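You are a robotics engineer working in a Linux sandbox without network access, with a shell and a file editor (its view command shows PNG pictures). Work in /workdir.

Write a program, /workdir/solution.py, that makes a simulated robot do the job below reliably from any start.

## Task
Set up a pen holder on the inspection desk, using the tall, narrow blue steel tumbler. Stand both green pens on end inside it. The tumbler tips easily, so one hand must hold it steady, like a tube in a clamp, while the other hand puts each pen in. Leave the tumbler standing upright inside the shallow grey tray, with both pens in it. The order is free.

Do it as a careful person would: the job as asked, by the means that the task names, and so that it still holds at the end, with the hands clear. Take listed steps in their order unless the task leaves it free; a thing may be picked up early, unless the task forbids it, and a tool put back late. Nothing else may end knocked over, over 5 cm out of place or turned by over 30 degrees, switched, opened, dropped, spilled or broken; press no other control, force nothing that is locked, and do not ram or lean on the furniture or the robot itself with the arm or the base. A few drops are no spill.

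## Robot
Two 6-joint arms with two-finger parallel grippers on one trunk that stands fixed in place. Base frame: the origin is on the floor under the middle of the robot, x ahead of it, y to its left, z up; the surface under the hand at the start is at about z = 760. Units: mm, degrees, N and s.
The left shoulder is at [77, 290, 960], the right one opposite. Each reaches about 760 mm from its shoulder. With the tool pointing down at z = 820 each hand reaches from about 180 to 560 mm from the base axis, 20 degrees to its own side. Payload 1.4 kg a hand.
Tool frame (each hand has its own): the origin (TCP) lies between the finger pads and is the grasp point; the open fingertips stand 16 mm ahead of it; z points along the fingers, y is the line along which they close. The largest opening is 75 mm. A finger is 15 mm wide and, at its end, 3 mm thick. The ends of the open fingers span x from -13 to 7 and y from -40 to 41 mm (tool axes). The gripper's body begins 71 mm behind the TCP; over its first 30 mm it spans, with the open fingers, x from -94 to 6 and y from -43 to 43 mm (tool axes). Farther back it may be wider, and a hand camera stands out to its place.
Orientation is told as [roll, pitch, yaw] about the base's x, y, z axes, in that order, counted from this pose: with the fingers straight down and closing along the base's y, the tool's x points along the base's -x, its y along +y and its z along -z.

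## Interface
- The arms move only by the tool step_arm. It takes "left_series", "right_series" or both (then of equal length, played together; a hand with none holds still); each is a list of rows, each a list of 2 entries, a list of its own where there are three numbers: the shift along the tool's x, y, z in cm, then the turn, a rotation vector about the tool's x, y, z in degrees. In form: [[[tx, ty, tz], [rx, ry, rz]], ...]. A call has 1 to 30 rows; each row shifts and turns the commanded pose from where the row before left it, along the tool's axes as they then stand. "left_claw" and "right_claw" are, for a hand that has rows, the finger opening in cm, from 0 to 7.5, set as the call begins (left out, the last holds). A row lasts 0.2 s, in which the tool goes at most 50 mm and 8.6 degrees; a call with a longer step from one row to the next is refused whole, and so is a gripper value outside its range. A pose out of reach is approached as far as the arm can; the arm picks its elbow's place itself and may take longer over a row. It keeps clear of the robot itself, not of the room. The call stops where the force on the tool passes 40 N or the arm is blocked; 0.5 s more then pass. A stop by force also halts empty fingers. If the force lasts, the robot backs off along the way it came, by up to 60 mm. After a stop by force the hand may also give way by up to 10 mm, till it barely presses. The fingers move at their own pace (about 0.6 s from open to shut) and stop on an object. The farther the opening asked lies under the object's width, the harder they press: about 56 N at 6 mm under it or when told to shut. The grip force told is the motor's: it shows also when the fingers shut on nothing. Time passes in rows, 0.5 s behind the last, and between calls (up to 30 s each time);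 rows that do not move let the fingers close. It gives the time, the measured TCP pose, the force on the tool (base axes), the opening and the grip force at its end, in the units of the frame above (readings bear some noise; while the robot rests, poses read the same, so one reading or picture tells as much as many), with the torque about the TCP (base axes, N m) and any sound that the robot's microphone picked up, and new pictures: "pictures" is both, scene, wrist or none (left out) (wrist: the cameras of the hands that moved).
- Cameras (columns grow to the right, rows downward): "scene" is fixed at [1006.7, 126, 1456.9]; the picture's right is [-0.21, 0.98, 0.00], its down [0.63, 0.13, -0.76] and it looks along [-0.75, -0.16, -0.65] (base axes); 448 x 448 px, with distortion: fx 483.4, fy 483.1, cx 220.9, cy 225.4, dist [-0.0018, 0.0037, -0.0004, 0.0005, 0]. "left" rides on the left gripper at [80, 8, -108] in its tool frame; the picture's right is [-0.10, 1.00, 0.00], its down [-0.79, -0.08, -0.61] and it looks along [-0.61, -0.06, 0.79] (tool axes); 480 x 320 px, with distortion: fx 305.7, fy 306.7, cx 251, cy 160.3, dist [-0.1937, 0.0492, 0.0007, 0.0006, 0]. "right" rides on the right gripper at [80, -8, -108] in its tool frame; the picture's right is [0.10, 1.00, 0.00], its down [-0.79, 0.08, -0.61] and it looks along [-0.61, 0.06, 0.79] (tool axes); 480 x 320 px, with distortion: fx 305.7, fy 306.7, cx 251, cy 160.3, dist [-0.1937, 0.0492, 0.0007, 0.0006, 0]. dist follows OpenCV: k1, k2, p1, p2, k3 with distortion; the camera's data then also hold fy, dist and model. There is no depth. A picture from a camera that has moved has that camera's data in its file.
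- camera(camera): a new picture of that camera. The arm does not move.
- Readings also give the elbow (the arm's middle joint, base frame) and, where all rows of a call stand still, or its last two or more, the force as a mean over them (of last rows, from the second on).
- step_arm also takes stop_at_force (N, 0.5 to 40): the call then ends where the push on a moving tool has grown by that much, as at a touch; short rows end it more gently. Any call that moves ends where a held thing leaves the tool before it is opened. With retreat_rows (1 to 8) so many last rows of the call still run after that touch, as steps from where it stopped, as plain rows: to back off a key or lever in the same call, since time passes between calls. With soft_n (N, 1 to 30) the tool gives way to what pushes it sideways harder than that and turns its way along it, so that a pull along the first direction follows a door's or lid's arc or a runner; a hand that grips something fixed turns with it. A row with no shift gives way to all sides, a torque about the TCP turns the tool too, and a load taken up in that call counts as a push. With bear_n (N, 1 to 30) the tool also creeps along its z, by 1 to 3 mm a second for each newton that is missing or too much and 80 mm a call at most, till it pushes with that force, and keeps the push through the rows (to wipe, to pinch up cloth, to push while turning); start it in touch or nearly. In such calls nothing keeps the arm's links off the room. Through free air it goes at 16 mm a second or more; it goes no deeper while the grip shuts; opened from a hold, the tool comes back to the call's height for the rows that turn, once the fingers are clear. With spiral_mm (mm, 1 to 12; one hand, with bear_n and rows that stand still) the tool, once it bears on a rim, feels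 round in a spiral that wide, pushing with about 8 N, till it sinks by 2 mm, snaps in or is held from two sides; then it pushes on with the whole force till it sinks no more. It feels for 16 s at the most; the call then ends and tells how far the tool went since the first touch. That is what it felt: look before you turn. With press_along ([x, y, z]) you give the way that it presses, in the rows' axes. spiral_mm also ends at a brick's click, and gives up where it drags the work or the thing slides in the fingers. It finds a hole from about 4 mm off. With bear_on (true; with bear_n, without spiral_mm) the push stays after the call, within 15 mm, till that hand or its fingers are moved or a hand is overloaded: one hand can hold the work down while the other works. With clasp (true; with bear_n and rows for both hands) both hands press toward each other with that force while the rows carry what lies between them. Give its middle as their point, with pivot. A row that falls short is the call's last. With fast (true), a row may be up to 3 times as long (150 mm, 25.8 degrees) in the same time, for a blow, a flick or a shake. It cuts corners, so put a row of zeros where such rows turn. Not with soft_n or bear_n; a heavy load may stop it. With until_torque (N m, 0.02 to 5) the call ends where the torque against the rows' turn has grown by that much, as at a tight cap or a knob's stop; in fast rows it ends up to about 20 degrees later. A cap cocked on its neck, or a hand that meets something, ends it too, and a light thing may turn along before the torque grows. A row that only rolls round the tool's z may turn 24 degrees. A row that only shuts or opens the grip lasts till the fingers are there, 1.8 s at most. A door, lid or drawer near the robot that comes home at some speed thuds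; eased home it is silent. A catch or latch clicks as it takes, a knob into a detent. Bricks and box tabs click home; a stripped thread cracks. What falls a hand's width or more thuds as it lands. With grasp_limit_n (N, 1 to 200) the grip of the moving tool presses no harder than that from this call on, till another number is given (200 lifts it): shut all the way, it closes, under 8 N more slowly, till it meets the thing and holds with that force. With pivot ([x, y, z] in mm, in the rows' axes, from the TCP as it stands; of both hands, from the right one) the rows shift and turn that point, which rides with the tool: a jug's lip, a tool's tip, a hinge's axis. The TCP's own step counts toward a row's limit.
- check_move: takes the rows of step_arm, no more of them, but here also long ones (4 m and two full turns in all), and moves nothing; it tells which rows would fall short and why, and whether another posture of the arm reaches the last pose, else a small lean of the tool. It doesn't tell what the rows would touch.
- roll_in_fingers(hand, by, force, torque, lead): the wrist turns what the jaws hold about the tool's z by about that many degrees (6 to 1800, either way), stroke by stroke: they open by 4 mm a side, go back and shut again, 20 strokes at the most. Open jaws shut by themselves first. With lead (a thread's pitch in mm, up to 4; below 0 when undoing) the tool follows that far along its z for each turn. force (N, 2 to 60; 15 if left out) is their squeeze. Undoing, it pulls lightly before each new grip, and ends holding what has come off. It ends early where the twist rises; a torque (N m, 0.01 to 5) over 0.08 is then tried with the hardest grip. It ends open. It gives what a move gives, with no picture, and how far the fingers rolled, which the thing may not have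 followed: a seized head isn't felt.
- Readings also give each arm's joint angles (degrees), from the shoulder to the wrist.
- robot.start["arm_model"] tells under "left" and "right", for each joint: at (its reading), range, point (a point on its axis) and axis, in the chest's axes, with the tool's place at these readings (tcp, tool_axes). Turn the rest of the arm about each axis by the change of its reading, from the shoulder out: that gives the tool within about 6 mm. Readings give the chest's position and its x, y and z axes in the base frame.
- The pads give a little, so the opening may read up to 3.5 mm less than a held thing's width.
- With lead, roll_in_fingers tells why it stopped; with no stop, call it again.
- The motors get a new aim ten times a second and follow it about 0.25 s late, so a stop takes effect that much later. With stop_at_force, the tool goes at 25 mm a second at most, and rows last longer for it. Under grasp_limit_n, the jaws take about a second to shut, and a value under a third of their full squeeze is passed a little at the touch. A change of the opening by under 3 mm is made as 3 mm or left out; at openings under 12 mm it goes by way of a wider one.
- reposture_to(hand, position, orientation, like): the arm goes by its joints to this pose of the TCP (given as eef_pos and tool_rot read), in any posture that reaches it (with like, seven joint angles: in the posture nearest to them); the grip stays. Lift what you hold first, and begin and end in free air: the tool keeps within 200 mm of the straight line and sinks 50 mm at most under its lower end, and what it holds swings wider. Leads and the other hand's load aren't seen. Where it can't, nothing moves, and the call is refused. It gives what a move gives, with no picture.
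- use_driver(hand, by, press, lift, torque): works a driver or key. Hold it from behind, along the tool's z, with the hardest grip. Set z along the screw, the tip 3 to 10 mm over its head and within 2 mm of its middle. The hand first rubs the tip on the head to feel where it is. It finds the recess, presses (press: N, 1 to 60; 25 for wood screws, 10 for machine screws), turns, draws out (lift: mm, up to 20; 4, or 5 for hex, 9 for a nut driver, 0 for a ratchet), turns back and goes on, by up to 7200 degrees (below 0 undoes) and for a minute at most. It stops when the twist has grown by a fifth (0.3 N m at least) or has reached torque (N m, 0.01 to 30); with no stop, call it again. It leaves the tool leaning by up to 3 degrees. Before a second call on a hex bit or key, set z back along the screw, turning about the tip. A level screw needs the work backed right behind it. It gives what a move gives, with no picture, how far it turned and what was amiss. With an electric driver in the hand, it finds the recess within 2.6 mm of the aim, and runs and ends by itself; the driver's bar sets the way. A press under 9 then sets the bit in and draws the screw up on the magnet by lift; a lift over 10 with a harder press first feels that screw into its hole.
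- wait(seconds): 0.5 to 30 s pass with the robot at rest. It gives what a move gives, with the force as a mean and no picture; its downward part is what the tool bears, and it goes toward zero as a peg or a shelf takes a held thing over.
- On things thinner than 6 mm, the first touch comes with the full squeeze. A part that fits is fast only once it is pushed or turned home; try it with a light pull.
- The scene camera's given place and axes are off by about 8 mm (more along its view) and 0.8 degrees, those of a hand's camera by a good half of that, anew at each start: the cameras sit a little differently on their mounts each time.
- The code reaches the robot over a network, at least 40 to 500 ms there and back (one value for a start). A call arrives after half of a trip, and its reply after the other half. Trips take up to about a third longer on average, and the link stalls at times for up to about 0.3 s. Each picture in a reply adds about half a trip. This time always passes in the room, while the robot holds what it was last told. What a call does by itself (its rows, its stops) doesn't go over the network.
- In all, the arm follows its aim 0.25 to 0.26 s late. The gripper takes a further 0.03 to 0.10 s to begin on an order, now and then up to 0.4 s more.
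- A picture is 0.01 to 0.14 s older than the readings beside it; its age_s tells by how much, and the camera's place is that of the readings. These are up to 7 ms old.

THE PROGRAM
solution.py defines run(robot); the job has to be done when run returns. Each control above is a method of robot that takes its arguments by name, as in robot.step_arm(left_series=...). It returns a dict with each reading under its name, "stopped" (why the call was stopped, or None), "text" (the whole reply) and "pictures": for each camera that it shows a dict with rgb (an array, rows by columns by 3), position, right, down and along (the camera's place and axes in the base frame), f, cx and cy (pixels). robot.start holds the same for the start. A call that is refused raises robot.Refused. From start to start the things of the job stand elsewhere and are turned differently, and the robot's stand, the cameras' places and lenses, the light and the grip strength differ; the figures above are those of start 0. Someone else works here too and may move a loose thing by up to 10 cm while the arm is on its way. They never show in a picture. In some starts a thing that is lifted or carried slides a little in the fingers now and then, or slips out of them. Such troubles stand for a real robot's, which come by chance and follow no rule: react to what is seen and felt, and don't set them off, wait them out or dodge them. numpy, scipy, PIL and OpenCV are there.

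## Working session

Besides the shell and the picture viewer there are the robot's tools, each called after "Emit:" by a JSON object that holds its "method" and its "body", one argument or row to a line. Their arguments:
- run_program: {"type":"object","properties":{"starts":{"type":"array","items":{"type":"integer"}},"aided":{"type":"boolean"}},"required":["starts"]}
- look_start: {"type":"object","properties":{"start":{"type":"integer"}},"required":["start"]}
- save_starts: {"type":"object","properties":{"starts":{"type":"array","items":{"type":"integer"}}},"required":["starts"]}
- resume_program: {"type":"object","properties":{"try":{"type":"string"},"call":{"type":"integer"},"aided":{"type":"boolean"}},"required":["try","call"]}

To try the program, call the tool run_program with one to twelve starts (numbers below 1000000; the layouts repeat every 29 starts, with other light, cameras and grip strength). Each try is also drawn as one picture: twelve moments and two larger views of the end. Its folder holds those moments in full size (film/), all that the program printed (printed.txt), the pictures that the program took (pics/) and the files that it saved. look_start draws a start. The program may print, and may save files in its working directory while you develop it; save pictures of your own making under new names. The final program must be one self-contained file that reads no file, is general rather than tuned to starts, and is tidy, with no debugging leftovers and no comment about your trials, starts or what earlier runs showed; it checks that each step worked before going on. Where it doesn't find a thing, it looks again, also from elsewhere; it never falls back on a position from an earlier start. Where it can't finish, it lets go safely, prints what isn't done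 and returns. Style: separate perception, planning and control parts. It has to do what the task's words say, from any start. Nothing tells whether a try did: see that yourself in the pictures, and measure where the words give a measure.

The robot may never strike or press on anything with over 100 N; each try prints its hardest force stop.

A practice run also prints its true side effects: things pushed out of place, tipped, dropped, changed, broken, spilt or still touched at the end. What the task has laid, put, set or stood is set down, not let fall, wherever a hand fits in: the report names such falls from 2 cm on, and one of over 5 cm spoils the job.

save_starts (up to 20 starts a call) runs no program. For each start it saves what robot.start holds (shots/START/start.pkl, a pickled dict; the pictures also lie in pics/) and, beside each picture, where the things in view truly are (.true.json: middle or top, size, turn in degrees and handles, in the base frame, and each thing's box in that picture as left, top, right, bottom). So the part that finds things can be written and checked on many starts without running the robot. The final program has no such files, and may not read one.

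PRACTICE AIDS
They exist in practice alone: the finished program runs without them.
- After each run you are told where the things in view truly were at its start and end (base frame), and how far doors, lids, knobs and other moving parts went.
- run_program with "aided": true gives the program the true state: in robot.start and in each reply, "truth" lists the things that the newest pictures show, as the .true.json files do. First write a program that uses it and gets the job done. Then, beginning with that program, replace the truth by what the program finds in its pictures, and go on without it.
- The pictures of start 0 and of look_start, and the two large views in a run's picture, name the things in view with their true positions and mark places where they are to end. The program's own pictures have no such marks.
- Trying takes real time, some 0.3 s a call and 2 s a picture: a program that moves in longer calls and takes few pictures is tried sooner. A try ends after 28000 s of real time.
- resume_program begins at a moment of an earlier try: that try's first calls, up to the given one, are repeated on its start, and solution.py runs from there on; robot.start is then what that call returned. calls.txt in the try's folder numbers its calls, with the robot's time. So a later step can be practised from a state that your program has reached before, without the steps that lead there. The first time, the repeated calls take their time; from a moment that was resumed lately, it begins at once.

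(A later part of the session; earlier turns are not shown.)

```bash
cd /workdir && cat src/b_perception.py
```

```text
# ======================================================================================
# Perception
# ======================================================================================

def sample(image, pixels):
    pixels = np.asarray(pixels, np.float32)
    flat = pixels.reshape(len(pixels), -1, 2)
    values = cv2.remap(image, flat[..., 0], flat[..., 1], cv2.INTER_LINEAR, borderMode=cv2.BORDER_REPLICATE)
    return values.reshape(pixels.shape[:-1] + image.shape[2:])


def estimate(misfit, mean, cov, start=None, scale=1.0, worth=1.0, rounds=4):
    """Robust least squares on misfit (in pixels) under a Gaussian prior; gives the new mean and covariance."""
    x = mean.copy() if start is None else start.copy()
    identity = np.eye(len(x))
    for _ in range(rounds):
        errors = misfit(x)
        slope = np.stack([misfit(x + 0.01 * step) - errors for step in identity], -1) / 0.01
        weighted = slope.T * worth / (scale ** 2 + errors ** 2)
        gain = cov @ inv(identity + weighted @ slope @ cov)
        x = mean + gain @ weighted @ (slope @ (x - mean) - errors)
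    return x, (gain + gain.T) / 2


class Picture:
    """One camera picture with its lens, its colour features and a map of what the robot hides in it."""

    def __init__(self, data):
        self.focal = np.array([data["f"], data.get("fy", data["f"])])
        self.centre = np.array([data["cx"], data["cy"]])
        self.distortion = np.array(data.get("dist", np.zeros(4)))[:4]
        self.pose = shift(*data["position"])
        axes = np.array([data["right"], data["down"], data["along"]]).T
        self.pose[:3, :3] = Rotation.from_matrix(axes).as_matrix()
        smooth = cv2.GaussianBlur(data["rgb"].astype(np.float32), (0, 0), 0.7)
        red, green, blue = np.moveaxis(smooth, -1, 0)
        self.colour = np.sqrt(smooth + 8)
        self.blue = (blue - red) / (blue + red + 20)
        self.green = (green - np.maximum(red, blue)) / (green + 20)
        self.bright = np.log(smooth.mean(-1) + 15)
        self.free_depth = np.full(red.shape, 1e4, np.float32)

    def pixels(self, points):
        """Where points in the camera frame appear."""
        flat = np.clip(points[..., :2] / np.maximum(points[..., 2:], 1), -1.5, 1.5)
        x, y = flat[..., 0], flat[..., 1]
        k1, k2, p1, p2 = self.distortion
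        r2 = x * x + y * y
        radial = 1 + k1 * r2 + k2 * r2 * r2
        return np.stack([x * radial + 2 * p1 * x * y + p2 * (r2 + 2 * x * x),
                         y * radial + 2 * p2 * x * y + p1 * (r2 + 2 * y * y)], -1) * self.focal + self.centre

    def shows(self, points):
        """Whether points in the camera frame lie inside the picture and in front of all that hides things."""
        pixels = self.pixels(points)
        rows, columns = self.free_depth.shape
        inside = (pixels > 3).all(-1) & (pixels < [columns - 4, rows - 4]).all(-1) & (points[..., Z] > 20)
        u, v = np.moveaxis(np.clip(pixels, 0, [columns - 1, rows - 1]).round().astype(int), -1, 0)
        return inside & (points[..., Z] < self.free_depth[v, u])

    def hide(self, points, depth):
        """Mark the convex hull of points in the camera frame as blocked from this depth on."""
        mask = np.zeros(self.free_depth.shape, np.uint8)
        cv2.fillConvexPoly(mask, cv2.convexHull(self.pixels(points).round().astype(np.int32)), 1)
        mask = cv2.dilate(mask, np.ones((7, 7), np.uint8)) > 0
        self.free_depth[mask] = np.minimum(self.free_depth[mask], depth)

    def hide_spheres(self, centres, radii):
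        for k in np.argsort(-centres[:, Z]):
            if centres[k, Z] > 40:
                pixel = tuple(self.pixels(centres[k]).round().astype(int).tolist())
                size = int(max(radii[k], 8) * self.focal[0] / centres[k, Z])
                cv2.circle(self.free_depth, pixel, size, float(centres[k, Z]), -1)

    def hide_own_hand(self, tool_in_camera, opening):
        for side in (-1, 1):
            sections = [[[x, side * (opening / 2 + y), z] for x in (FINGER_EDGE, slope) for y in (0, thickness)]
                        for z, thickness, slope in FINGER]
            for near, far in zip(sections, sections[1:]):
                self.hide(transform(tool_in_camera, near + far), 0)
        body = [[FINGER_EDGE, y, z] for y in np.linspace(-62, 62, 5) for z in (-62, -100)]
        self.hide(transform(tool_in_camera, body), 0)


class PlanView:
    """A picture's feature as seen from straight above on a level plane over the desk."""

    def __init__(self, picture, camera, feature, height, cell):
        self.cell = cell
        self.x, self.y = np.arange(150, 780, cell), np.arange(-620, 620, cell)
        points = np.stack(np.broadcast_arrays(self.x[:, None], self.y, height), -1)
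        points = transform(inv(camera), points)
        self.seen = picture.shows(points)
        self.values = sample(feature, picture.pixels(points))


def peaks(score, count, apart):
    """Indices of the highest separate maxima of a map."""
    score = score.copy()
    for _ in range(count):
        i, j = np.unravel_index(np.argmax(score), score.shape)
        yield i, j
        score[max(i - apart, 0):i + apart + 1, max(j - apart, 0):j + apart + 1] = -np.inf


class Match(namedtuple("Match", "pose points pixels normals share count")):
    """A shape laid over a picture: its pose in the camera frame, the outline points that met an edge there,
    those edges, the share of the visible outline that they make up, and their number."""

    def misfit(self, picture, pose):
        return np.sum((picture.pixels(transform(pose, self.points)) - self.pixels) * self.normals, -1)


def find_edges(picture, feature, points, outward, reach):
    """Search along the outline's normals for the steepest drop of a feature."""
    pixels = picture.pixels(points)
    normals = unit(picture.pixels(points + outward) - pixels)
    steps = np.arange(-reach - 3, reach + 3.1, 0.5)
    lines = pixels[:, None] + normals[:, None] * steps[:, None]
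    values = sample(feature, lines)
    drop = (values[:, :-12] + values[:, 3:-9] - values[:, 9:-3] - values[:, 12:]) / 2
    best = np.argmax(drop * (1 - 0.3 * abs(steps[6:-6]) / reach), 1)
    rows = np.arange(len(best))
    colours = sample(picture.colour, lines)
    window = best[:, None] + np.arange(1, 10)
    sharpness = norm(colours[:, 2:] - colours[:, :-2], axis=-1)[rows[:, None], window]
    weights = sharpness ** 4 * np.hanning(11)[1:-1] + 1e-9
    offsets = (weights * steps[window + 1]).sum(1) / weights.sum(1)
    return pixels + normals * offsets[:, None], normals, drop[rows, best]


def fit_shape(picture, shape, guess, spread=(20, 4)):
    """Pull a shape's outline onto the picture's edges, from a guess of its pose in the camera frame."""
    middle = shift(z=shape.MIDDLE)
    size = picture.focal[0] / norm(position(guess @ middle))
    cov = np.diag(np.repeat(spread, 3) ** 2.0)
    change = np.zeros(6)

    def placed(x):
        return nudge(guess @ middle, x) @ inv(middle)

    for reach in np.geomspace(np.clip(shape.REACH * size, 4, 35), 3, 5):
        pose = placed(change)
        points, outward = shape.outline(position(inv(pose)))
        seen = picture.shows(transform(pose, points))
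        if seen.sum() < 8:
            return None
        points, outward = points[seen], outward[seen] @ pose[:3, :3].T
        pixels, normals, drop = find_edges(picture, shape.feature(picture), transform(pose, points), outward, reach)
        sharp = drop > shape.CONTRAST
        match = Match(pose, points[sharp], pixels[sharp], normals[sharp], 0, 0)
        change, _ = estimate(lambda x: match.misfit(picture, placed(x)), np.zeros(6), cov, change,
                             scale=max(reach / 4, 0.8), rounds=3)
    good = abs(match.misfit(picture, placed(change))) < 1.3 + 0.3 * size
    return Match(placed(change), match.points[good], match.pixels[good], match.normals[good],
                 good.sum() / seen.sum(), good.sum())


class Tumbler:
    """Frame: middle of the foot, z along the axis."""

    PROFILE = np.array([[0, 29.5], [2, 31.7], [7, 32.8], [80, 33.3], [150, 33.9], [163, 28.9], [180, 29]])
    HEIGHT, RADIUS, MOUTH, FLOOR = 180.0, 34.0, 24.0, 8.0
    MIDDLE, REACH, CONTRAST = 110.0, 16.0, 0.06

    @staticmethod
    def feature(picture):
        return picture.blue

    @classmethod
    def outline(cls, eye):
        """Points of the silhouette as seen from eye, and their outward normals."""
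        distance, bearing = np.hypot(eye[X], eye[Y]) + 1e-6, np.arctan2(eye[Y], eye[X])
        heights, radii = cls.PROFILE.T
        z = np.arange(3.5, cls.HEIGHT, 5)
        r = np.interp(z, heights, radii)
        taper = np.interp(z + 0.5, heights, radii) - np.interp(z - 0.5, heights, radii)
        cosine = (r + taper * (eye[Z] - z)) / distance
        z, r, taper, cosine = (np.tile(v[abs(cosine) < 1], 2) for v in (z, r, taper, cosine))
        angle = bearing + np.arccos(cosine) * np.repeat([-1, 1], len(z) // 2)
        ring, around = grid(np.arange(len(heights)), bearing + np.linspace(0, 2 * np.pi, 40, endpoint=False))
        points = np.r_[np.c_[r * np.cos(angle), r * np.sin(angle), z],
                       np.c_[radii[ring] * np.cos(around), radii[ring] * np.sin(around), heights[ring]]]
        tangents = np.r_[np.c_[taper * np.cos(angle), taper * np.sin(angle), np.ones(len(z))],
                         np.c_[-np.sin(around), np.cos(around), 0 * around]]
        sight = unit(points - eye)
        along = np.geomspace(1, 200, 20)
        x, y, z = np.moveaxis(points[:, None] + sight[:, None] * np.r_[-along, along][:, None], -1, 0)
        inside = np.minimum(np.interp(z, heights, radii) - np.hypot(x, y), np.minimum(z, cls.HEIGHT - z))
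        normals = unit(np.cross(sight, tangents))
        core = np.clip(points, [0, 0, 25], [0, 0, cls.HEIGHT - 25])
        normals *= np.sign(np.sum(normals * (points - core), -1, keepdims=True))
        grazing = inside.max(1) < 0.1
        return points[grazing], normals[grazing]

    @classmethod
    def guesses(cls, picture, camera):
        """Places on the desk where a standing tumbler would cover blue and have none beside it."""
        xs, ys = np.arange(200, 720, 8.0), np.arange(-450, 520, 8.0)
        feet = np.stack(np.broadcast_arrays(xs[:, None], ys, DESK), -1)
        across = unit(np.cross(feet - position(camera), [0, 0, 1]))
        score = 0
        for height in np.linspace(10, cls.HEIGHT - 10, 7):
            points = feet[:, :, None] + across[:, :, None] * np.array([-47, -20, 0, 20, 47])[:, None] + [0, 0, height]
            points = transform(inv(camera), points)
            blue, seen = sample(picture.blue, picture.pixels(points)), picture.shows(points)
            step = blue[..., 1:4].min(-1) - (blue[..., 0] + blue[..., 4]) / 2
            score = score + np.where(seen[..., 2], np.clip(step, -0.1, 0.3), 0)
        return [shift(xs[i], ys[j], DESK) for i, j in peaks(score, 3, 4) if score[i, j] > 0.4]

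    @classmethod
    def merit(cls, picture, match):
        """Positive where the match is believable; higher is better."""
        axis = transform(match.pose, [[0, 0, z] for z in np.linspace(10, 150, 12)])
        seen = picture.shows(axis)
        blue = seen.sum() > 2 and np.median(sample(picture.blue, picture.pixels(axis)[:, None])[seen]) > 0.25
        return (match.share - 0.62) * match.count if blue and match.count > 35 else -1


class Pen:
    """Frame: middle of the green barrel, x from the button towards the writing tip."""

    BUTTON, BARREL, GRIP, TIP, BALANCE = -50.5, 40.5, (44.0, 72.0), 91.5, 20.0
    RADIUS = 5.0
    MIDDLE, REACH, CONTRAST = 0.0, 7.0, 0.04

    @staticmethod
    def feature(picture):
        return picture.green

    @classmethod
    def outline(cls, eye):
        """Points round the green barrel as seen from eye, and their outward normals."""
        across = unit(np.cross([1, 0, 0], eye))
        along, side = grid(np.linspace(5 - cls.BARREL, cls.BARREL - 5, 14), [-1, 1])
        flanks = np.outer(along, [1, 0, 0]) + np.outer(side * 4.7, across)
        end, offset = grid([-1, 1], [-1.5, -0.5, 0.5, 1.5])
        ends = np.outer(end * cls.BARREL, [1, 0, 0]) + np.outer(offset, across) + 3 * unit(eye * [0, 1, 1])
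        return np.r_[flanks, ends], np.r_[np.outer(side, across), np.outer(end, [1, 0, 0])]

    @classmethod
    def guesses(cls, picture, camera):
        """Poses that lay the barrel on a thin green streak; from either end of it where it is short."""
        plan = PlanView(picture, camera, picture.green, DESK + cls.RADIUS, 1.5)
        ridge = cv2.morphologyEx(cv2.blur(plan.values, (3, 3)), cv2.MORPH_TOPHAT, np.ones((19, 19), np.uint8))
        mask = ((ridge > 0.075) & (plan.values > 0.05) & plan.seen).astype(np.uint8)
        count, labels = cv2.connectedComponents(cv2.dilate(mask, np.ones((7, 7), np.uint8)))
        found = []
        for label in range(1, count):
            i, j = np.nonzero((labels == label) & (mask > 0))
            if len(i) < 35:
                continue
            points = np.c_[plan.x[i], plan.y[j]]
            centre = points.mean(0)
            (width, length), axes = np.linalg.eigh(np.cov(points.T))
            low, high = np.percentile((points - centre) @ axes[:, 1], [0.5, 99.5])
            if not 25 < high - low < 2 * cls.BARREL + 30 or width > min(70, length / 3):
                continue
            streak = shift(*centre, DESK + cls.RADIUS) @ turn(Z, np.degrees(np.arctan2(axes[Y, 1], axes[X, 1])))
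            whole = high - low > 2 * cls.BARREL - 8
            found += [streak @ shift(x) for x in ([(low + high) / 2] if whole else [low + cls.BARREL, high - cls.BARREL])]
        return found

    @classmethod
    def merit(cls, picture, match):
        """Positive where the match is believable; higher is better."""
        axis = transform(match.pose, np.outer(np.linspace(-0.9, 0.9, 16), [cls.BARREL, 0, 0]))
        green = sample(picture.green, picture.pixels(axis)[:, None])[picture.shows(axis)]
        if match.count < 12 or len(green) < 4 or np.percentile(green, 70) < 0.08:
            return -1
        return match.share - 0.7

    @classmethod
    def pointing(cls, picture, pose):
        """Evidence that the dark grip lies on the barrel's +x side, negative for the other side."""
        across = unit(np.cross([1, 0, 0], position(inv(pose))))
        evidence = 0
        for way in (-1, 1):
            axis = np.outer(way * np.linspace(cls.GRIP[0] + 10, cls.GRIP[1], 10), [1, 0, 0])
            points = transform(pose, axis[:, None] + np.outer([-13, -3.5, -1.2, 1.2, 3.5, 13], across))
            values = sample(picture.bright, picture.pixels(points))
            dark = np.clip(values[:, ::5].min(1) - values[:, 1:5].min(1), 0, 0.3)
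            evidence += way * np.where(picture.shows(points)[:, 1:5].all(1), dark - 0.1, 0).mean()
        return evidence * picture.focal[0] / norm(position(pose))


class Tray:
    """Frame: middle of the underside, x along the long side."""

    OUTER, INNER = np.array([100.0, 75.0]), np.array([82.5, 57.5])
    HEIGHT, FLOOR = 40.0, 8.0
    MIDDLE, REACH, CONTRAST = 40.0, 7.0, 0.05

    @staticmethod
    def feature(picture):
        return picture.bright

    @classmethod
    def rectangle(cls, half):
        along, side = grid(np.linspace(-0.9, 0.9, 16), [-1, 1])
        points = np.r_[np.c_[along, side], np.c_[side, along]] * half
        outward = np.r_[np.c_[0 * side, side, 0 * side], np.c_[side, 0 * side, 0 * side]]
        return np.c_[points, np.full(len(points), cls.HEIGHT)], outward

    @classmethod
    def outline(cls, eye):
        """The rim's inner edge, where the bright rim gives way to the shaded inside."""
        points, outward = cls.rectangle(cls.INNER)
        return points, -outward

    @classmethod
    def guesses(cls, picture, camera):
        """Poses at which all four sides of the rim are brighter than the inside next to them."""
        plan = PlanView(picture, camera, picture.bright, DESK + cls.HEIGHT, 3.0)
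        slopes = np.gradient(cv2.GaussianBlur(plan.values, (0, 0), 1.0))
        strength = np.hypot(*slopes) + 0.03
        slopes = [np.where(plan.seen, slope / strength, 0).astype(np.float32) for slope in slopes]
        points, outward = cls.rectangle(cls.INNER)
        yaws, pad, scores = np.arange(0, 180, 4.0), 36, []
        rows, columns = plan.seen.shape
        for yaw in yaws:
            rotation = turn(Z, yaw)[:2, :2]
            cells = (points[:, :2] @ rotation.T / plan.cell).round().astype(int) + pad
            sides = []
            for normal in np.unique(outward, axis=0):
                (nx, ny), (tx, ty) = rotation @ normal[:2], rotation @ normal[1::-1]
                rise = np.pad(nx * slopes[0] + ny * slopes[1] - abs(tx * slopes[0] + ty * slopes[1]) / 2, pad)
                sides.append(np.mean([rise[i:i + rows, j:j + columns]
                                      for i, j in cells[(outward == normal).all(1)]], 0))
            scores.append(np.sum(sides, 0) - np.max(sides, 0) / 2)
        score, best = np.max(scores, 0), np.argmax(scores, 0)
        return [shift(plan.x[i], plan.y[j], DESK) @ turn(Z, yaws[best[i, j]])
                for i, j in peaks(score, 3, 4) if score[i, j] > 0.5]

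    @classmethod
    def merit(cls, picture, match):
        """Positive where the match is believable; higher is better."""
        if match.count < 30:
            return -1
        rim = cls.rectangle((cls.INNER + cls.OUTER) / 2)[0]
        inside = np.r_[cls.rectangle(0.3 * cls.INNER)[0], cls.rectangle(0.7 * cls.INNER)[0]]
        colours = []
        for points in (transform(match.pose, rim), transform(match.pose, inside)):
            seen = picture.shows(points)
            if seen.sum() < 20:
                return -1
            colours.append(2 * np.log(sample(picture.colour, picture.pixels(points[seen])[:, None])[:, 0]))
        paint = np.median(colours[0], 0)
        offsets = [colour - paint for colour in colours]
        even = np.mean((np.ptp(offsets[0], axis=1) < 0.08) & (abs(offsets[0].mean(1)) < 0.35))
        same = np.mean((np.ptp(offsets[1], axis=1) < 0.1) & (abs(offsets[1].mean(1) + 0.3) < 0.6))
        return (min(match.share, even, same) - 0.6) * match.count if np.ptp(paint) < 0.3 else -1


def best_matches(picture, shape, camera, guesses):
    """Believable matches from these guesses, best first and one for each place."""
    matches = [fit_shape(picture, shape, inv(camera) @ guess) for guess in guesses]
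    rated = [(shape.merit(picture, match), match) for match in matches if match is not None]
    kept = []
    for merit, match in sorted(rated, key=lambda pair: -pair[0]):
        if merit > 0 and not any(overlap(picture, match, other) for other in kept):
            kept.append(match)
    return kept


def overlap(picture, match, other):
    gaps = norm(match.pixels[:, None] - other.pixels, axis=-1).min(1)
    size = picture.focal[0] / norm(position(match.pose))
    return np.mean(gaps < 2 + 5 * size) > 0.4


def finger_outline(opening):
    """Points on the fingers' edges in the tool frame, with normals and tangents."""
    z = np.arange(13, -42, -2.5)
    thickness, slope = (np.interp(-z, -FINGER[:, 0], FINGER[:, k]) for k in (1, 2))
    inner = opening / 2 - 0.1 + 1.9 * (15 - z) / 45
    points, normals, tangents = [], [], []
    for side in (-1, 1):
        outer_edge = np.c_[np.full(len(z), FINGER_EDGE), side * (opening / 2 + thickness), z]
        inner_edge = np.c_[slope, side * inner, z][z > -31]
        for edge, normal in ((outer_edge, side), (inner_edge, -side)):
            points += list(edge)
            normals += [[0, normal, 0]] * len(edge)
            tangents += list(np.gradient(edge, axis=0))
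        points += [[FINGER_EDGE, side * (opening / 2 + 1.5), FINGER[0, 0]]] * 5
        normals += [[0.7, 0, 0.7]] * 5
        tangents += [[0, 1, 0]] * 5
    return np.array(points), np.array(normals), np.array(tangents)


def calibrate_mount(picture, mount, opening):
    """Where a hand's camera really sits in the tool frame, from the fingers in its picture, and the share
    of their outline that was found."""
    points, outward, tangents = finger_outline(opening)

    def project(pose, offsets=0):
        return picture.pixels(transform(inv(pose), points + offsets))

    def edges(pose):
        pixels = project(pose)
        normals = unit(project(pose, 0.1 * tangents) - pixels)[:, ::-1] * [1, -1]
        return pixels, normals * np.sign(np.sum(normals * (project(pose, outward) - pixels), -1, keepdims=True))

    trials = np.stack(grid(*[np.arange(-18, 18.1, 1.2)] * 3), -1)
    trials = trials[norm(trials, axis=1) < 20]
    slopes = np.dstack(np.gradient(cv2.GaussianBlur(picture.colour.sum(-1), (0, 0), 1.2))[::-1])
    rise = np.sum(sample(slopes, project(mount, -trials[:, None])) * edges(mount)[1], -1)
    change = np.r_[trials[np.argmax(np.sqrt(np.clip(np.maximum(rise, -0.6 * rise), 0, 1)).sum(1))], 0, 0, 0]
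    steps = np.arange(-6, 6.1, 0.5)
    between = (steps[3:] + steps[:-3]) / 2
    for reach in (3, 2, 1.5):
        pixels, normals = edges(nudge(mount, change))
        colours = sample(picture.colour, pixels[:, None] + normals[:, None] * steps[:, None])
        jump = colours[:, 3:] - colours[:, :-3]
        weights = (norm(jump, axis=-1) * np.where(jump.sum(-1) > 0, 1, 0.6)) ** 4 * np.exp(-(between / reach) ** 4)
        offsets = weights @ between / (weights.sum(1) + 1e-9)
        sharp = weights.max(1) > 0.3 ** 4

        def misfit(x):
            return (np.sum((project(nudge(mount, x)) - pixels) * normals, -1) - offsets)[sharp]

        change, _ = estimate(misfit, np.zeros(6), np.diag([64, 64, 64, 0.03, 0.03, 0.03]), change, scale=0.8)
    return nudge(mount, change), np.sum(abs(misfit(change)) < 0.8) / len(points)


class Belief:
    """One Gaussian over the poses of the things, the scene camera's error and the arms' joint errors."""

    NAMES = HANDS + ("scene", "tumbler", "tray", "pen 1", "pen 2")
    RESTING = (60, 60, 0.5, 0.1, 0.1, 30)

    def __init__(self, arms):
        self.arms = arms
        self.blocks = {name: slice(6 * k, 6 * k + 6) for k, name in enumerate(self.NAMES)}
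        self.mean, self.cov = np.zeros(6 * len(self.NAMES)), np.zeros((6 * len(self.NAMES),) * 2)
        self.anchors = {}
        self.widen("scene", np.diag([7, 7, 8, 0.7, 0.7, 0.7]) ** 2)
        for hand in HANDS:
            self.widen(hand, self.joint_spread(hand, 5, 2.8))

    def joint_spread(self, hand, mm, degrees):
        """Covariance of joint errors that put the tool off by this much in an ordinary posture."""
        factor = inv(self.arms[hand].jacobian(np.array([0, 15, 95, 60, 90, 0.0]))) * np.repeat([mm, degrees], 3)
        return factor @ factor.T

    def widen(self, name, cov):
        self.cov[self.blocks[name], self.blocks[name]] += cov

    def error(self, name, state=None):
        return (self.mean if state is None else state)[self.blocks[name]]

    def pose(self, name, state=None):
        return nudge(self.anchors[name], self.error(name, state)) if name in self.anchors else None

    def put(self, name, pose, spread=RESTING):
        """Start afresh on a thing, unrelated to all that was known."""
        block = self.blocks[name]
        self.anchors[name] = pose
        self.mean[block] = self.cov[block] = self.cov[:, block] = 0
        self.widen(name, np.diag(spread) ** 2)

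    def forget(self, name):
        self.anchors.pop(name, None)

    def fuse(self, name, picture, camera, match, gate=np.inf):
        """Take in a match of a thing; camera gives the camera's pose for a state. Refuses a match that
        surprises by more than gate."""
        def misfit(state):
            return match.misfit(picture, inv(camera(state)) @ self.pose(name, state))

        worth = min(1, 14 / match.count)
        rough, _ = estimate(misfit, self.mean, self.cov, scale=30, worth=900 * worth, rounds=2)
        mean, cov = estimate(misfit, self.mean, self.cov, rough, worth=worth, rounds=2)
        step = mean - self.mean
        surprise = step @ np.linalg.solve(self.cov + 1e-6 * np.eye(len(step)), step) + worth * np.sum(misfit(mean) ** 2)
        print(f"      fuse {name} share {match.share:.2f}/{match.count} surprise {surprise:.0f}", "REFUSED" * int(surprise > gate))  #dbg
        if surprise > gate:
            return False
        self.mean, self.cov = mean, cov
        return True
```

```bash
cd /workdir && cat src/c_planning.py && cat src/d_control.py
```

```text
# ======================================================================================
# Planning
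# ======================================================================================

Posture = namedtuple("Posture", "joints opening")


def box_gap(points, low, high):
    beyond = np.maximum(low - points, points - high)
    return norm(np.maximum(beyond, 0), axis=-1) + np.minimum(beyond.max(-1), 0)


def cylinder_gap(points, radius, height):
    flat = np.stack([norm(points[..., :2], axis=-1), points[..., Z]], -1)
    return box_gap(flat, [-radius, 0], [radius, height])


def load_spheres(shape, grip):
    """Spheres in the tool frame that cover a held thing; grip is its pose in the tool frame."""
    if shape is Pen:
        centres, radius = np.outer(np.linspace(0, Pen.TIP - 5, 6), [1, 0, 0]), Pen.RADIUS
    else:
        centres, radius = np.outer(np.linspace(Tumbler.RADIUS, 145, 4), [0, 0, 1]), Tumbler.RADIUS
    return np.c_[transform(grip, centres), np.full(len(centres), radius)]


def between(start, end, shares):
    """Poses on the straight way from start to end."""
    change = difference(end, start)
    return np.array([nudge(start, share * change) for share in shares])


class Room(namedtuple("Room", "arms errors postures tumbler tray pens back")):
    """A snapshot of all that an arm has to keep clear of. Other things may stand beyond x = back."""

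    def holding(self, hand, joints, opening):
        return self._replace(postures={**self.postures, hand: Posture(joints, opening)})

    def slack(self, hand, joints):
        arm = self.arms[hand]
        return np.minimum(arm.slack(joints - self.errors[hand]), arm.slack(joints) + 6)

    def clearance(self, hand, joints, opening, load=None, touching=()):
        """Smallest gap round the arm for each set of joint angles. The fingers and the load may touch
        the obstacles named in touching."""
        joints = np.nan_to_num(joints)
        arm = self.arms[hand]
        centres, radii = arm.spheres(joints, opening)
        in_hand = np.arange(len(radii)) < len(hand_spheres(opening))
        may_touch = np.arange(len(radii)) < 4 * len(FINGER)
        if load is not None:
            centres = np.concatenate([centres, transform(arm.tool(joints), load[:, :3])], -2)
            radii = np.r_[radii, load[:, 3]]
            in_hand, may_touch = (np.r_[mask, np.ones(len(load), bool)] for mask in (in_hand, may_touch))
        height = centres[..., Z] - DESK
        gaps = {"desk": height,
                "back": np.where(centres[..., X] > self.back, (height - centres[..., X] + self.back) / 1.2, 1e3),
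                "beam": box_gap(centres, [-150, -400, 790], [135, 400, 895]),
                "pole": norm(centres[..., :2], axis=-1) - 45,
                "shoulder": np.where(in_hand, cylinder_gap(centres - arm.base + [0, 0, 70], 60, 130), 1e3)}
        if self.tumbler is not None:
            gaps["tumbler"] = cylinder_gap(transform(inv(self.tumbler), centres), Tumbler.RADIUS, Tumbler.HEIGHT)
        if self.tray is not None:
            gaps["tray"] = box_gap(transform(inv(self.tray), centres), [*-Tray.OUTER, 0], [*Tray.OUTER, Tray.HEIGHT])
        for name, pen in self.pens.items():
            gaps[name] = box_gap(transform(inv(pen), centres), [Pen.BUTTON, -5, -5], [Pen.TIP, 5, 5])
        other = HANDS[hand == "left"]
        others, sizes = self.arms[other].spheres(*self.postures[other])
        squares = np.sum(centres ** 2, -1)[..., None] + np.sum(others ** 2, -1) - 2 * centres @ others.T
        gaps["arm"] = (np.sqrt(np.maximum(squares, 0)) - sizes).min(-1) - 8
        return np.min([np.where(may_touch & (name in touching), 1e3, gap - radii).min(-1)
                       for name, gap in gaps.items()], 0)

    def rate(self, hand, poses, opening, load=None, touching=()):
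        """Joint angles for stacks of poses (candidate, stage), and for each candidate the least joint
        slack and the least clearance over its stages."""
        joints = self.arms[hand].joints(poses)
        slack = self.slack(hand, joints).min(-1)
        gap = np.full(len(poses), -99.0)
        if (slack > 0).any():
            gap[slack > 0] = self.clearance(hand, joints[slack > 0], opening, load, touching).min(-1)
        return joints, slack, gap

    def route(self, hand, goal, opening, load=None):
        """Joint angles along a short way to goal that keeps clear of everything; None if there is none."""
        start = self.postures[hand].joints
        ends = self.clearance(hand, np.array([start, goal]), opening, load)
        share = np.linspace(0, 1, 31)[:, None]
        chance = np.random.default_rng(0)
        bends = np.r_[np.zeros((1, 2, 6)), chance.normal(size=(500, 2, 6)) * np.geomspace(6, 70, 500)[:, None, None]]
        bends[:, 1] = 0.7 * bends[:, 0] + 0.6 * bends[:, 1]
        limits = Arm.LIMITS + self.errors[hand][:, None] + [3, -3]
        best, best_excess = None, -15
        for batch in np.array_split(bends, 25):
            inner = np.clip(start + np.array([[1 / 3], [2 / 3]]) * (goal - start) + batch, *limits.T)
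            paths = ((1 - share) ** 3 * start + 3 * (1 - share) ** 2 * share * inner[:, :1]
                     + 3 * (1 - share) * share ** 2 * inner[:, 1:] + share ** 3 * goal)
            tips = position(self.arms[hand].tool(paths))
            wanted = np.minimum(35, np.minimum(ends[0] - 1 + 0.15 * norm(tips - tips[:, :1], axis=-1),
                                               ends[1] - 1 + 0.15 * norm(tips - tips[:, -1:], axis=-1)))
            gaps = self.clearance(hand, paths, opening, load)
            excess = np.where((gaps > np.minimum(wanted, 8)).all(1), (gaps - wanted).min(1), -99)
            if (excess >= 0).any():
                return paths[np.argmax(excess >= 0)]
            if excess.max() > best_excess:
                best, best_excess = paths[np.argmax(excess)], excess.max()
        return best


def choose(slack, gap, cost=0.0, least_slack=3.0, least_gap=8.0):
    """Index and score of the best candidate: room in the joints and round the arm, less a cost."""
    score = np.where((slack > least_slack) & (gap > least_gap),
                     -60 / np.maximum(slack, 1) - 120 / np.maximum(gap, 1) - cost, -np.inf)
    best = int(np.argmax(score))
    return (best, score[best]) if np.isfinite(score[best]) else (None, -np.inf)


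# ---- The tumbler is held from the side, just under its shoulder.

SIDE_DIP, SIDE_HEIGHT, SIDE_DEPTH = 8.0, 128.0, 4.0
WIDE = 75.0


def side_grasp(tumbler, azimuth, standoff=0.0):
    return (shift(*position(tumbler)) @ turn(Z, azimuth) @ shift(SIDE_DEPTH - standoff, 0, SIDE_HEIGHT)
            @ facing(0, SIDE_DIP))


# ---- A pen is held near one end, leaning so that the fingertips can follow it into the mouth.

PEN_DIP, PEN_OPENING = 123.0, 36.0


def pen_grasp(along, way, dip, roll=0.0):
    """Tool pose in the pen's frame: the TCP over x = along, the camera's side towards way * x, the
    fingertips on the desk."""
    tool = turn(X, roll) @ facing(90 + 90 * np.asarray(way), dip)
    tips = transform(tool, hand_spheres(2 * Pen.RADIUS)[:FINGERTIP_SPHERES, :3])
    below = np.radians(dip - 90)
    aside = np.sin(np.radians(roll)) * (FINGER[0, 0] * np.cos(below) - Pen.RADIUS)
    return shift(along, -aside, -Pen.RADIUS - tips[..., Z].min(-1)) @ tool


Plan = namedtuple("Plan", "score joints choice")


def best_plan(room, hand, poses, choices, opening, cost=0.0, load=None, touching=(), least_gap=8.0):
    """The best of several candidates, each a stack of tool poses; None if none is feasible."""
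    joints, slack, gap = room.rate(hand, poses, opening, load, touching)
    best, score = choose(slack, gap, cost, least_gap=least_gap)
    return None if best is None else Plan(score, joints[best], [values[best] for values in choices])


def plan_view(room, hand, target, opening, depression=(35, 50, 65), distance=(240, 290, 350), azimuth=None):
    """A posture, above the tumbler's rim, from which the hand's camera sees a point beyond the fingers."""
    azimuth, depression, distance = grid(np.arange(-120, 121, 15) if azimuth is None else azimuth, depression, distance)
    sight = turn(Z, azimuth) @ turn(Y, depression)
    poses = shift(*(target - distance[:, None] * sight[:, :3, X]).T) @ facing(azimuth, depression + 27) @ shift(*-HAND_CAMERA)
    travel = np.abs(room.arms[hand].joints(poses) - room.postures[hand].joints).max(-1)
    low = np.where(poses[:, Z, 3] < DESK + Tumbler.HEIGHT + 35, np.inf, 0)
    return best_plan(room, hand, poses[:, None], [azimuth], opening, np.nan_to_num(travel) / 15 + distance / 60 + low,
                     least_gap=25)


def plan_side_grasp(room, hand, azimuth):
    poses = side_grasp(room.tumbler, azimuth[:, None], np.array([62.0, 0]))
    return best_plan(room, hand, poses, [azimuth], WIDE, touching=("tumbler",))


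PEN_OVERHANG, PEN_HOVER = 14.0, 55.0


def plan_pen_grasp(room, name):
    way, dip, roll = grid([1, -1], [PEN_DIP, PEN_DIP - 6], [-8, 0, 8])
    along = np.where(way > 0, Pen.BUTTON + PEN_OVERHANG, Pen.TIP - PEN_OVERHANG - 8)
    poses = shift(z=np.array([PEN_HOVER, 0])) @ (room.pens[name] @ pen_grasp(along, way, dip, roll))[:, None]
    cost = 4 * (way < 0) + (PEN_DIP - dip) / 2 + abs(roll) / 3
    return best_plan(room, "right", poses, [along, way, dip, roll], PEN_OPENING, cost, touching=("desk", name))


def insertion(tumbler, grip, azimuth):
    """Tool poses that take a pen down into the tumbler: beside it, over it, half in, and home. grip is
    the pose of the pen in the tool frame, turned so that x points to the free end."""
    front = np.array([FINGER_EDGE, 0, FINGER[0, 0]])
    direction = grip[:3, X] * [1, 0, 1]
    dip = np.degrees(np.arctan2(direction[Z], direction[X]))
    ends = transform(grip, [[Pen.BUTTON, 0, 0], [Pen.TIP, 0, 0], [-Pen.BUTTON, 0, 0], [-Pen.TIP, 0, 0]])
    return dip, front, ends


# ======================================================================================
# Control
# ======================================================================================

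class Stuck(Exception):
    """A step could not be done."""


class Body:
    """Moves the arms and keeps the latest readings. Poses given and returned are true poses: the readings
    corrected by the believed joint errors."""

    def __init__(self, robot):
        self.robot, self.reading = robot, robot.start
        self.arms = {hand: Arm(hand, robot.start["chest position"]) for hand in HANDS}
        self.belief = Belief(self.arms)
        self.aims = {hand: self.read_pose(hand) for hand in HANDS}

    def read_pose(self, hand):
        pose = shift(*self.reading[hand + "_eef_pos"])
        pose[:3, :3] = Rotation.from_euler("xyz", self.reading[hand + "_tool_rot"], degrees=True).as_matrix()
        return pose @ turn(Y, 180)

    def read_joints(self, hand):
        joints = self.arms[hand].joints(self.read_pose(hand))
        told = np.delete(self.reading[hand + "_joint angles"], 2)
        return joints if np.abs(joints - told).max() < 2 else told

    def joints(self, hand):
        return self.read_joints(hand) + self.belief.error(hand)

    def tool(self, hand):
        return self.arms[hand].tool(self.joints(hand))

    def opening(self, hand):
        return self.reading[hand + "_grip_width"]

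    def force(self, hand):
        return np.array(self.reading.get(hand + "_mean force", self.reading[hand + "_wrist_force"]))

    def step(self, hand, aims, opening=None, **options):
        """Play aims for the readings as rows; False where the robot ended the call early."""
        if opening is not None:
            options[hand + "_claw"] = opening / 10
        before = self.read_joints(hand)
        aims = np.array(aims)
        steps = difference(inv(np.r_[[self.aims[hand]], aims[:-1]]) @ aims, np.eye(4))
        rows = [[(step[:3] / 10).tolist(), step[3:].tolist()] for step in steps]
        self.reading = self.robot.step_arm(**{hand + "_series": rows}, **options)
        done = not self.reading["stopped"] and not any("out of reach" in key for key in self.reading)
        self.aims[hand] = aims[-1] if done and "bear_n" not in options else self.read_pose(hand)
        moved = min(1, 0.03 + np.abs(self.read_joints(hand) - before).max() / 60)
        self.belief.widen(hand, moved * self.belief.joint_spread(hand, 2.5, 0.7))
        return done

    def follow(self, hand, path, pace=30.0, rest=1, **options):
        """Move along true joint angles, easing in and out, at up to pace mm a row."""
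        arm = self.arms[hand]
        path = np.r_[[self.joints(hand)], path] - self.belief.error(hand)
        poses = arm.tool(path)
        steps = difference(poses[1:], poses[:-1])
        lengths = np.maximum(norm(steps[:, :3], axis=1) / pace, norm(steps[:, 3:], axis=1) / min(6, pace / 3))
        ends = np.r_[0, np.cumsum(lengths + 1e-6)]
        speeds = np.ones(int(ends[-1]) + 2)
        speeds[[0, -1]] = 0.5
        marks = np.cumsum(speeds) / speeds.sum() * ends[-1]
        lead = difference(self.aims[hand], poses[0])
        aims = [nudge(pose, lead) for pose in arm.tool(np.stack([np.interp(marks, ends, q) for q in path.T], -1))]
        aims += aims[-1:] * rest
        return all(self.step(hand, aims[first:first + 30], **options) for first in range(0, len(aims), 30))

    def slide(self, hand, target, pace=15.0, **options):
        """Move the tool straight to a pose."""
        path = self.arms[hand].joints(between(self.tool(hand), target, np.linspace(0.1, 1, 10)))
        if np.isnan(path).any():
            raise Stuck(f"the {hand} hand cannot reach")
        return self.follow(hand, path, pace, **options)

    def settle(self, hand, target, mm=1.0, degrees=0.8, tries=4):
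        """Work the soft joints closer to a pose that they have nearly reached."""
        for _ in range(tries):
            error = difference(target, self.tool(hand))
            print("      settle", error)  #dbg
            if norm(error[:3]) < mm and norm(error[3:]) < degrees:
                return True
            self.slide(hand, target)
        print("      settle end", difference(target, self.tool(hand)))  #dbg
        return False

    def grip(self, hand, opening, rest=4, **options):
        return self.step(hand, [self.aims[hand]] * rest, opening, **options)


PENS = ("pen 1", "pen 2")
View = namedtuple("View", "source picture camera")


class Eyes:
    """Takes pictures and keeps the belief up to date with what they show."""

    def __init__(self, body):
        self.body, self.belief = body, body.belief
        self.told_mounts, self.mounts, self.pointing = {}, {}, {}
        for hand in HANDS:
            picture = Picture(body.robot.start["pictures"][hand])
            self.told_mounts[hand] = inv(body.read_pose(hand)) @ picture.pose
            self.mounts[hand], share = calibrate_mount(picture, self.told_mounts[hand], body.opening(hand))
            print("  mount", hand, difference(self.mounts[hand], self.told_mounts[hand]), share)  #dbg

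    def view(self, source, data=None):
        body, belief = self.body, self.belief
        picture = Picture(data or body.robot.camera(camera=source)["pictures"][source])
        if source == "scene":
            def camera(state=None):
                return nudge(picture.pose, belief.error("scene", state))
        else:
            arm, mount = body.arms[source], self.mounts[source]
            joints = arm.joints(picture.pose @ inv(self.told_mounts[source]))
            joints = body.read_joints(source) if np.isnan(joints).any() else joints
            picture.hide_own_hand(inv(mount), body.opening(source))

            def camera(state=None):
                return arm.tool(joints + belief.error(source, state)) @ mount
        for hand in HANDS:
            if hand != source:
                centres, radii = body.arms[hand].spheres(body.joints(hand), body.opening(hand))
                picture.hide_spheres(transform(inv(camera()), centres), radii)
        return View(source, picture, camera)

    def fuse(self, view, name, match, gate):
        """Take in a match, turned by its shape's symmetry to agree with the believed pose."""
        angle = heading(inv(view.camera() @ match.pose) @ self.belief.pose(name))
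        spin = turn(Z, angle if name == "tumbler" else 180 * round(angle / 180))
        match = match._replace(pose=match.pose @ spin, points=transform(inv(spin), match.points))
        return self.belief.fuse(name, view.picture, view.camera, match, gate)

    def adopt(self, view, name, match, height):
        """Begin anew on a thing where a match shows it, its frame resting at this height."""
        camera = view.camera()
        seen = camera @ match.pose
        sight = position(seen) - position(camera)
        place = position(seen) + sight * np.clip((height - seen[Z, 3]) / sight[Z], -0.1, 0.1)
        before = self.belief.anchors.get(name), self.belief.mean.copy(), self.belief.cov.copy()
        self.belief.put(name, shift(place[X], place[Y], height) @ turn(Z, heading(seen)))
        print("      adopt", name, place)  #dbg
        if self.fuse(view, name, match, 40):
            return True
        self.belief.anchors[name], self.belief.mean, self.belief.cov = before
        if before[0] is None:
            self.belief.forget(name)
        return False

    def find(self, view, name, shape, height=DESK):
        """Look for the tumbler or the tray: first where it is believed to be, then all over the desk."""
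        picture, camera = view.picture, view.camera()
        believed = self.belief.pose(name)
        if believed is not None:
            matches = best_matches(picture, shape, camera, [believed])
            if matches and matches[0].share > 0.8 and self.fuse(view, name, matches[0], 25):
                return True
        for match in best_matches(picture, shape, camera, shape.guesses(picture, camera)):
            if believed is not None and self.fuse(view, name, match, 25):
                return True
            if match.share > 0.72 and self.adopt(view, name, match, height):
                return True
        return False

    def hide_tumbler(self, view):
        tumbler = self.belief.pose("tumbler")
        if tumbler is not None:
            pose = inv(view.camera()) @ tumbler
            points = transform(pose, Tumbler.outline(position(inv(pose)))[0])
            if len(points) and points[:, Z].min() > 20:
                view.picture.hide(points, points[:, Z].mean())

    def find_pens(self, view, names=PENS):
        """Match the pens in a picture to these names; gives the names that were seen."""
        picture, seen = view.picture, []
        matches = best_matches(picture, Pen, view.camera(), Pen.guesses(picture, view.camera()))
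        strangers = []
        for match in matches:
            place = position(view.camera() @ match.pose)
            known = sorted((norm(position(self.belief.pose(name)) - place), name)
                           for name in names if name not in seen and name in self.belief.anchors)
            if known and known[0][0] < 70 and self.fuse(view, known[0][1], match, 25):
                seen.append(known[0][1])
                self.weigh_pointing(view, known[0][1])
            else:
                strangers.append(match)
        for match in strangers:
            place = position(view.camera() @ match.pose)
            free = sorted((norm(position(self.belief.pose(name)) - place) if name in self.belief.anchors else 60, name)
                          for name in names if name not in seen)
            if free and free[0][0] < 160 and match.count > 20 and self.adopt(view, free[0][1], match, DESK + Pen.RADIUS):
                seen.append(free[0][1])
                self.pointing[free[0][1]] = 0
                self.weigh_pointing(view, free[0][1])
        return seen

    def weigh_pointing(self, view, name):
        self.pointing[name] += Pen.pointing(view.picture, inv(view.camera()) @ self.belief.pose(name))
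        if self.pointing[name] < 0:
            self.pointing[name] *= -1
            self.belief.anchors[name] = self.belief.anchors[name] @ turn(Z, 180)

    def survey(self, view):
        self.find(view, "tumbler", Tumbler)
        self.hide_tumbler(view)
        self.find(view, "tray", Tray)
        self.find_pens(view)
```

```bash
cd /workdir && cat dev/exp4.py && cat dev/lib.py && cat dev/lm.py && ls runs* tries* 2>/dev/null
```

```text
def run(robot):
    body=Body(robot);eyes=Eyes(body);B=body.belief
    for c in('scene','left','right'): eyes.survey(eyes.view(c,robot.start['pictures'][c]))
    def room():
        return Room(body.arms,{h:B.error(h) for h in HANDS},{h:Posture(body.joints(h),body.opening(h)) for h in HANDS},B.pose('tumbler'),B.pose('tray'),{n:B.pose(n) for n in PENS if n in B.anchors},600)
    def go(h,q,w,load=None):
        p=room().route(h,q,w,load);assert p is not None;body.follow(h,p[1:],opening=w)
    def err(h): print('  err',h,difference(body.tool(h),body.read_pose(h)))
    T=B.pose('tumbler')
    pl=plan_side_grasp(room(),'left',np.arange(-85,-60,5.));az=pl.choice[0];print(pl)
    v=plan_view(room(),'left',position(T)+[0,0,110],WIDE,(25,35,45),azimuth=az+np.arange(-30,31,10));print(v)
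    go('left',v.joints[0],WIDE);eyes.survey(eyes.view('left'));err('left')
    go('left',body.arms['left'].joints(side_grasp(B.pose('tumbler'),az,62)),WIDE)
    for d in(62,40,0):
        body.settle('left',side_grasp(B.pose('tumbler'),az,d));eyes.find(eyes.view('left'),'tumbler',Tumbler);err('left')
        print('  tumbler in tool',difference(side_grasp(B.pose('tumbler'),az,d),body.tool('left')))
    body.grip('left',0,6,grasp_limit_n=30);eyes.find(eyes.view('left'),'tumbler',Tumbler);eyes.survey(eyes.view('scene'))
    for name in PENS:
        pl=plan_pen_grasp(room(),name);print(name,B.pose(name)[:3,3],pl)
        if pl is None: continue
        g=pen_grasp(*pl.choice)
        go('right',pl.joints[0],PEN_OPENING)
        for h in(PEN_HOVER,16):
            body.settle('right',shift(z=h)@B.pose(name)@g,2,1.5);eyes.find_pens(eyes.view('right'),[name]);err('right')
        body.settle('right',shift(z=8)@B.pose(name)@g)
        down=body.tool('right')[Z,:3]*-1
        body.step('right',[body.aims['right']]*6,bear_n=2,press_along=down.tolist())
        print('  touch',difference(B.pose(name)@g,body.tool('right')));eyes.view('right')
        body.grip('right',0,4);eyes.view('right')
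        grip=inv(body.tool('right'))@B.pose(name);B.forget(name)
        if pl.choice[1]<0: grip=grip@turn(Z,180)@shift(-41)
        print(grip)
        body.slide('right',shift(z=60)@body.tool('right'));eyes.view('right')
        load=load_spheres(Pen,grip)
        # pen frame at its top end
        top=grip@shift(Pen.BUTTON);front=transform(inv(top),[[FINGER_EDGE,0,16]])[0];print('front',front)
        def ins(az,back,depth,tilt):
            return shift(*position(B.pose('tumbler')))@turn(Z,az)@shift(-back,0,180-depth)@turn(Y,90+tilt)@shift(-front[X])@inv(top)
        A=np.arange(20,121,5.);poses=np.array([[ins(a,110,-25,0),ins(a,110,-125,0),ins(a,0,-125,0),ins(a,0,-25,6),ins(a,-6,22,12)] for a in A])
        pl=best_plan(room(),'right',poses,[A],10,load=load,touching=('tumbler',));print(pl);a=pl.choice[0]
        go('right',pl.joints[0],0,load);body.settle('right',ins(a,110,-25,0),2,1.5);eyes.find(eyes.view('right'),'tumbler',Tumbler);err('right')
        body.slide('right',ins(a,110,-125,0));body.slide('right',ins(a,0,-125,0));body.settle('right',ins(a,0,-125,0),2,1.5);eyes.view('scene')
        body.slide('right',ins(a,0,-25,6),stop_at_force=12);eyes.find(eyes.view('right'),'tumbler',Tumbler);err('right')
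        body.settle('right',ins(a,0,-12,10));eyes.find(eyes.view('right'),'tumbler',Tumbler)
        body.slide('right',ins(a,-6,22,12),stop_at_force=10);body.settle('right',ins(a,-6,22,12),tries=1);eyes.view('right');eyes.view('scene')
        body.grip('right',18,4);eyes.view('right')
        body.slide('right',ins(a,20,-50,12));eyes.view('right')
    body.grip('left',WIDE,4);body.slide('left',side_grasp(B.pose('tumbler'),az,70))
import sys,time,json,pickle,glob,os
sys.path.append('/workdir');from mont import mont
for f in sorted(glob.glob('/workdir/src/[a-e]_*.py')): exec(compile(open(f).read(),f,'exec'))
np.set_printoptions(precision=1,suppress=True,linewidth=220)
def toolpose(r,h):
    T=shift(*r[h+'_eef_pos']);T[:3,:3]=Rotation.from_euler('xyz',r[h+'_tool_rot'],degrees=True).as_matrix()@np.diag([-1,1,-1]);return T
def truth(s):
    t={}
    for c in ['scene','left','right']:
        for th in json.load(open(f'/workdir/shots/{s}/pics/000_{c}.true.json'))['things']:
            if 'centre' in th: t[(th['name'],tuple(th['centre']))]=th
    return list(t.values())
def overlay(rgb,pic,items,sc=1):
    im=cv2.resize((255*(rgb[...,::-1]/255.)**0.8).astype(np.uint8),None,fx=sc,fy=sc,interpolation=cv2.INTER_CUBIC)
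    pt=lambda u:tuple(((u+.5)*sc-.5).round().astype(int).tolist())
    for shape,m in items:
        P,_=shape.outline(position(inv(m.pose)))
        for u in pic.pixels(transform(m.pose,P)): cv2.circle(im,pt(u),0 if sc<1.5 else 1,(0,0,255),-1)
        for u in pic.pixels(transform(m.pose,m.points)): cv2.circle(im,pt(u),0 if sc<1.5 else 1,(0,255,255),-1)
        if shape is Pen: cv2.circle(im,pt(pic.pixels(transform(m.pose,[[71,0,0]]))[0]),3,(255,0,255),1)
    return im
import sys,pickle,numpy as np;sys.path.append('/workdir');from mont import mont
run=sys.argv[1];L=pickle.load(open(f'/workdir/runs/{run}/log.pkl','rb'))
sel=[int(a) for a in sys.argv[4:]];I=[];N=[]
for i,(n,kw,r) in enumerate(L):
    if (i in sel) or (not sel and i):
        for c,p in r.get('pictures',{}).items(): I.append(np.ascontiguousarray(p['rgb'][...,::-1]));N.append(f'{i} {c}')
mont(I,'/workdir/pics/m1.png',int(sys.argv[2]),float(sys.argv[3]),N)
runs:
003_start0
004_start0
004_start10
004_start15
005_start2
006_start10
```

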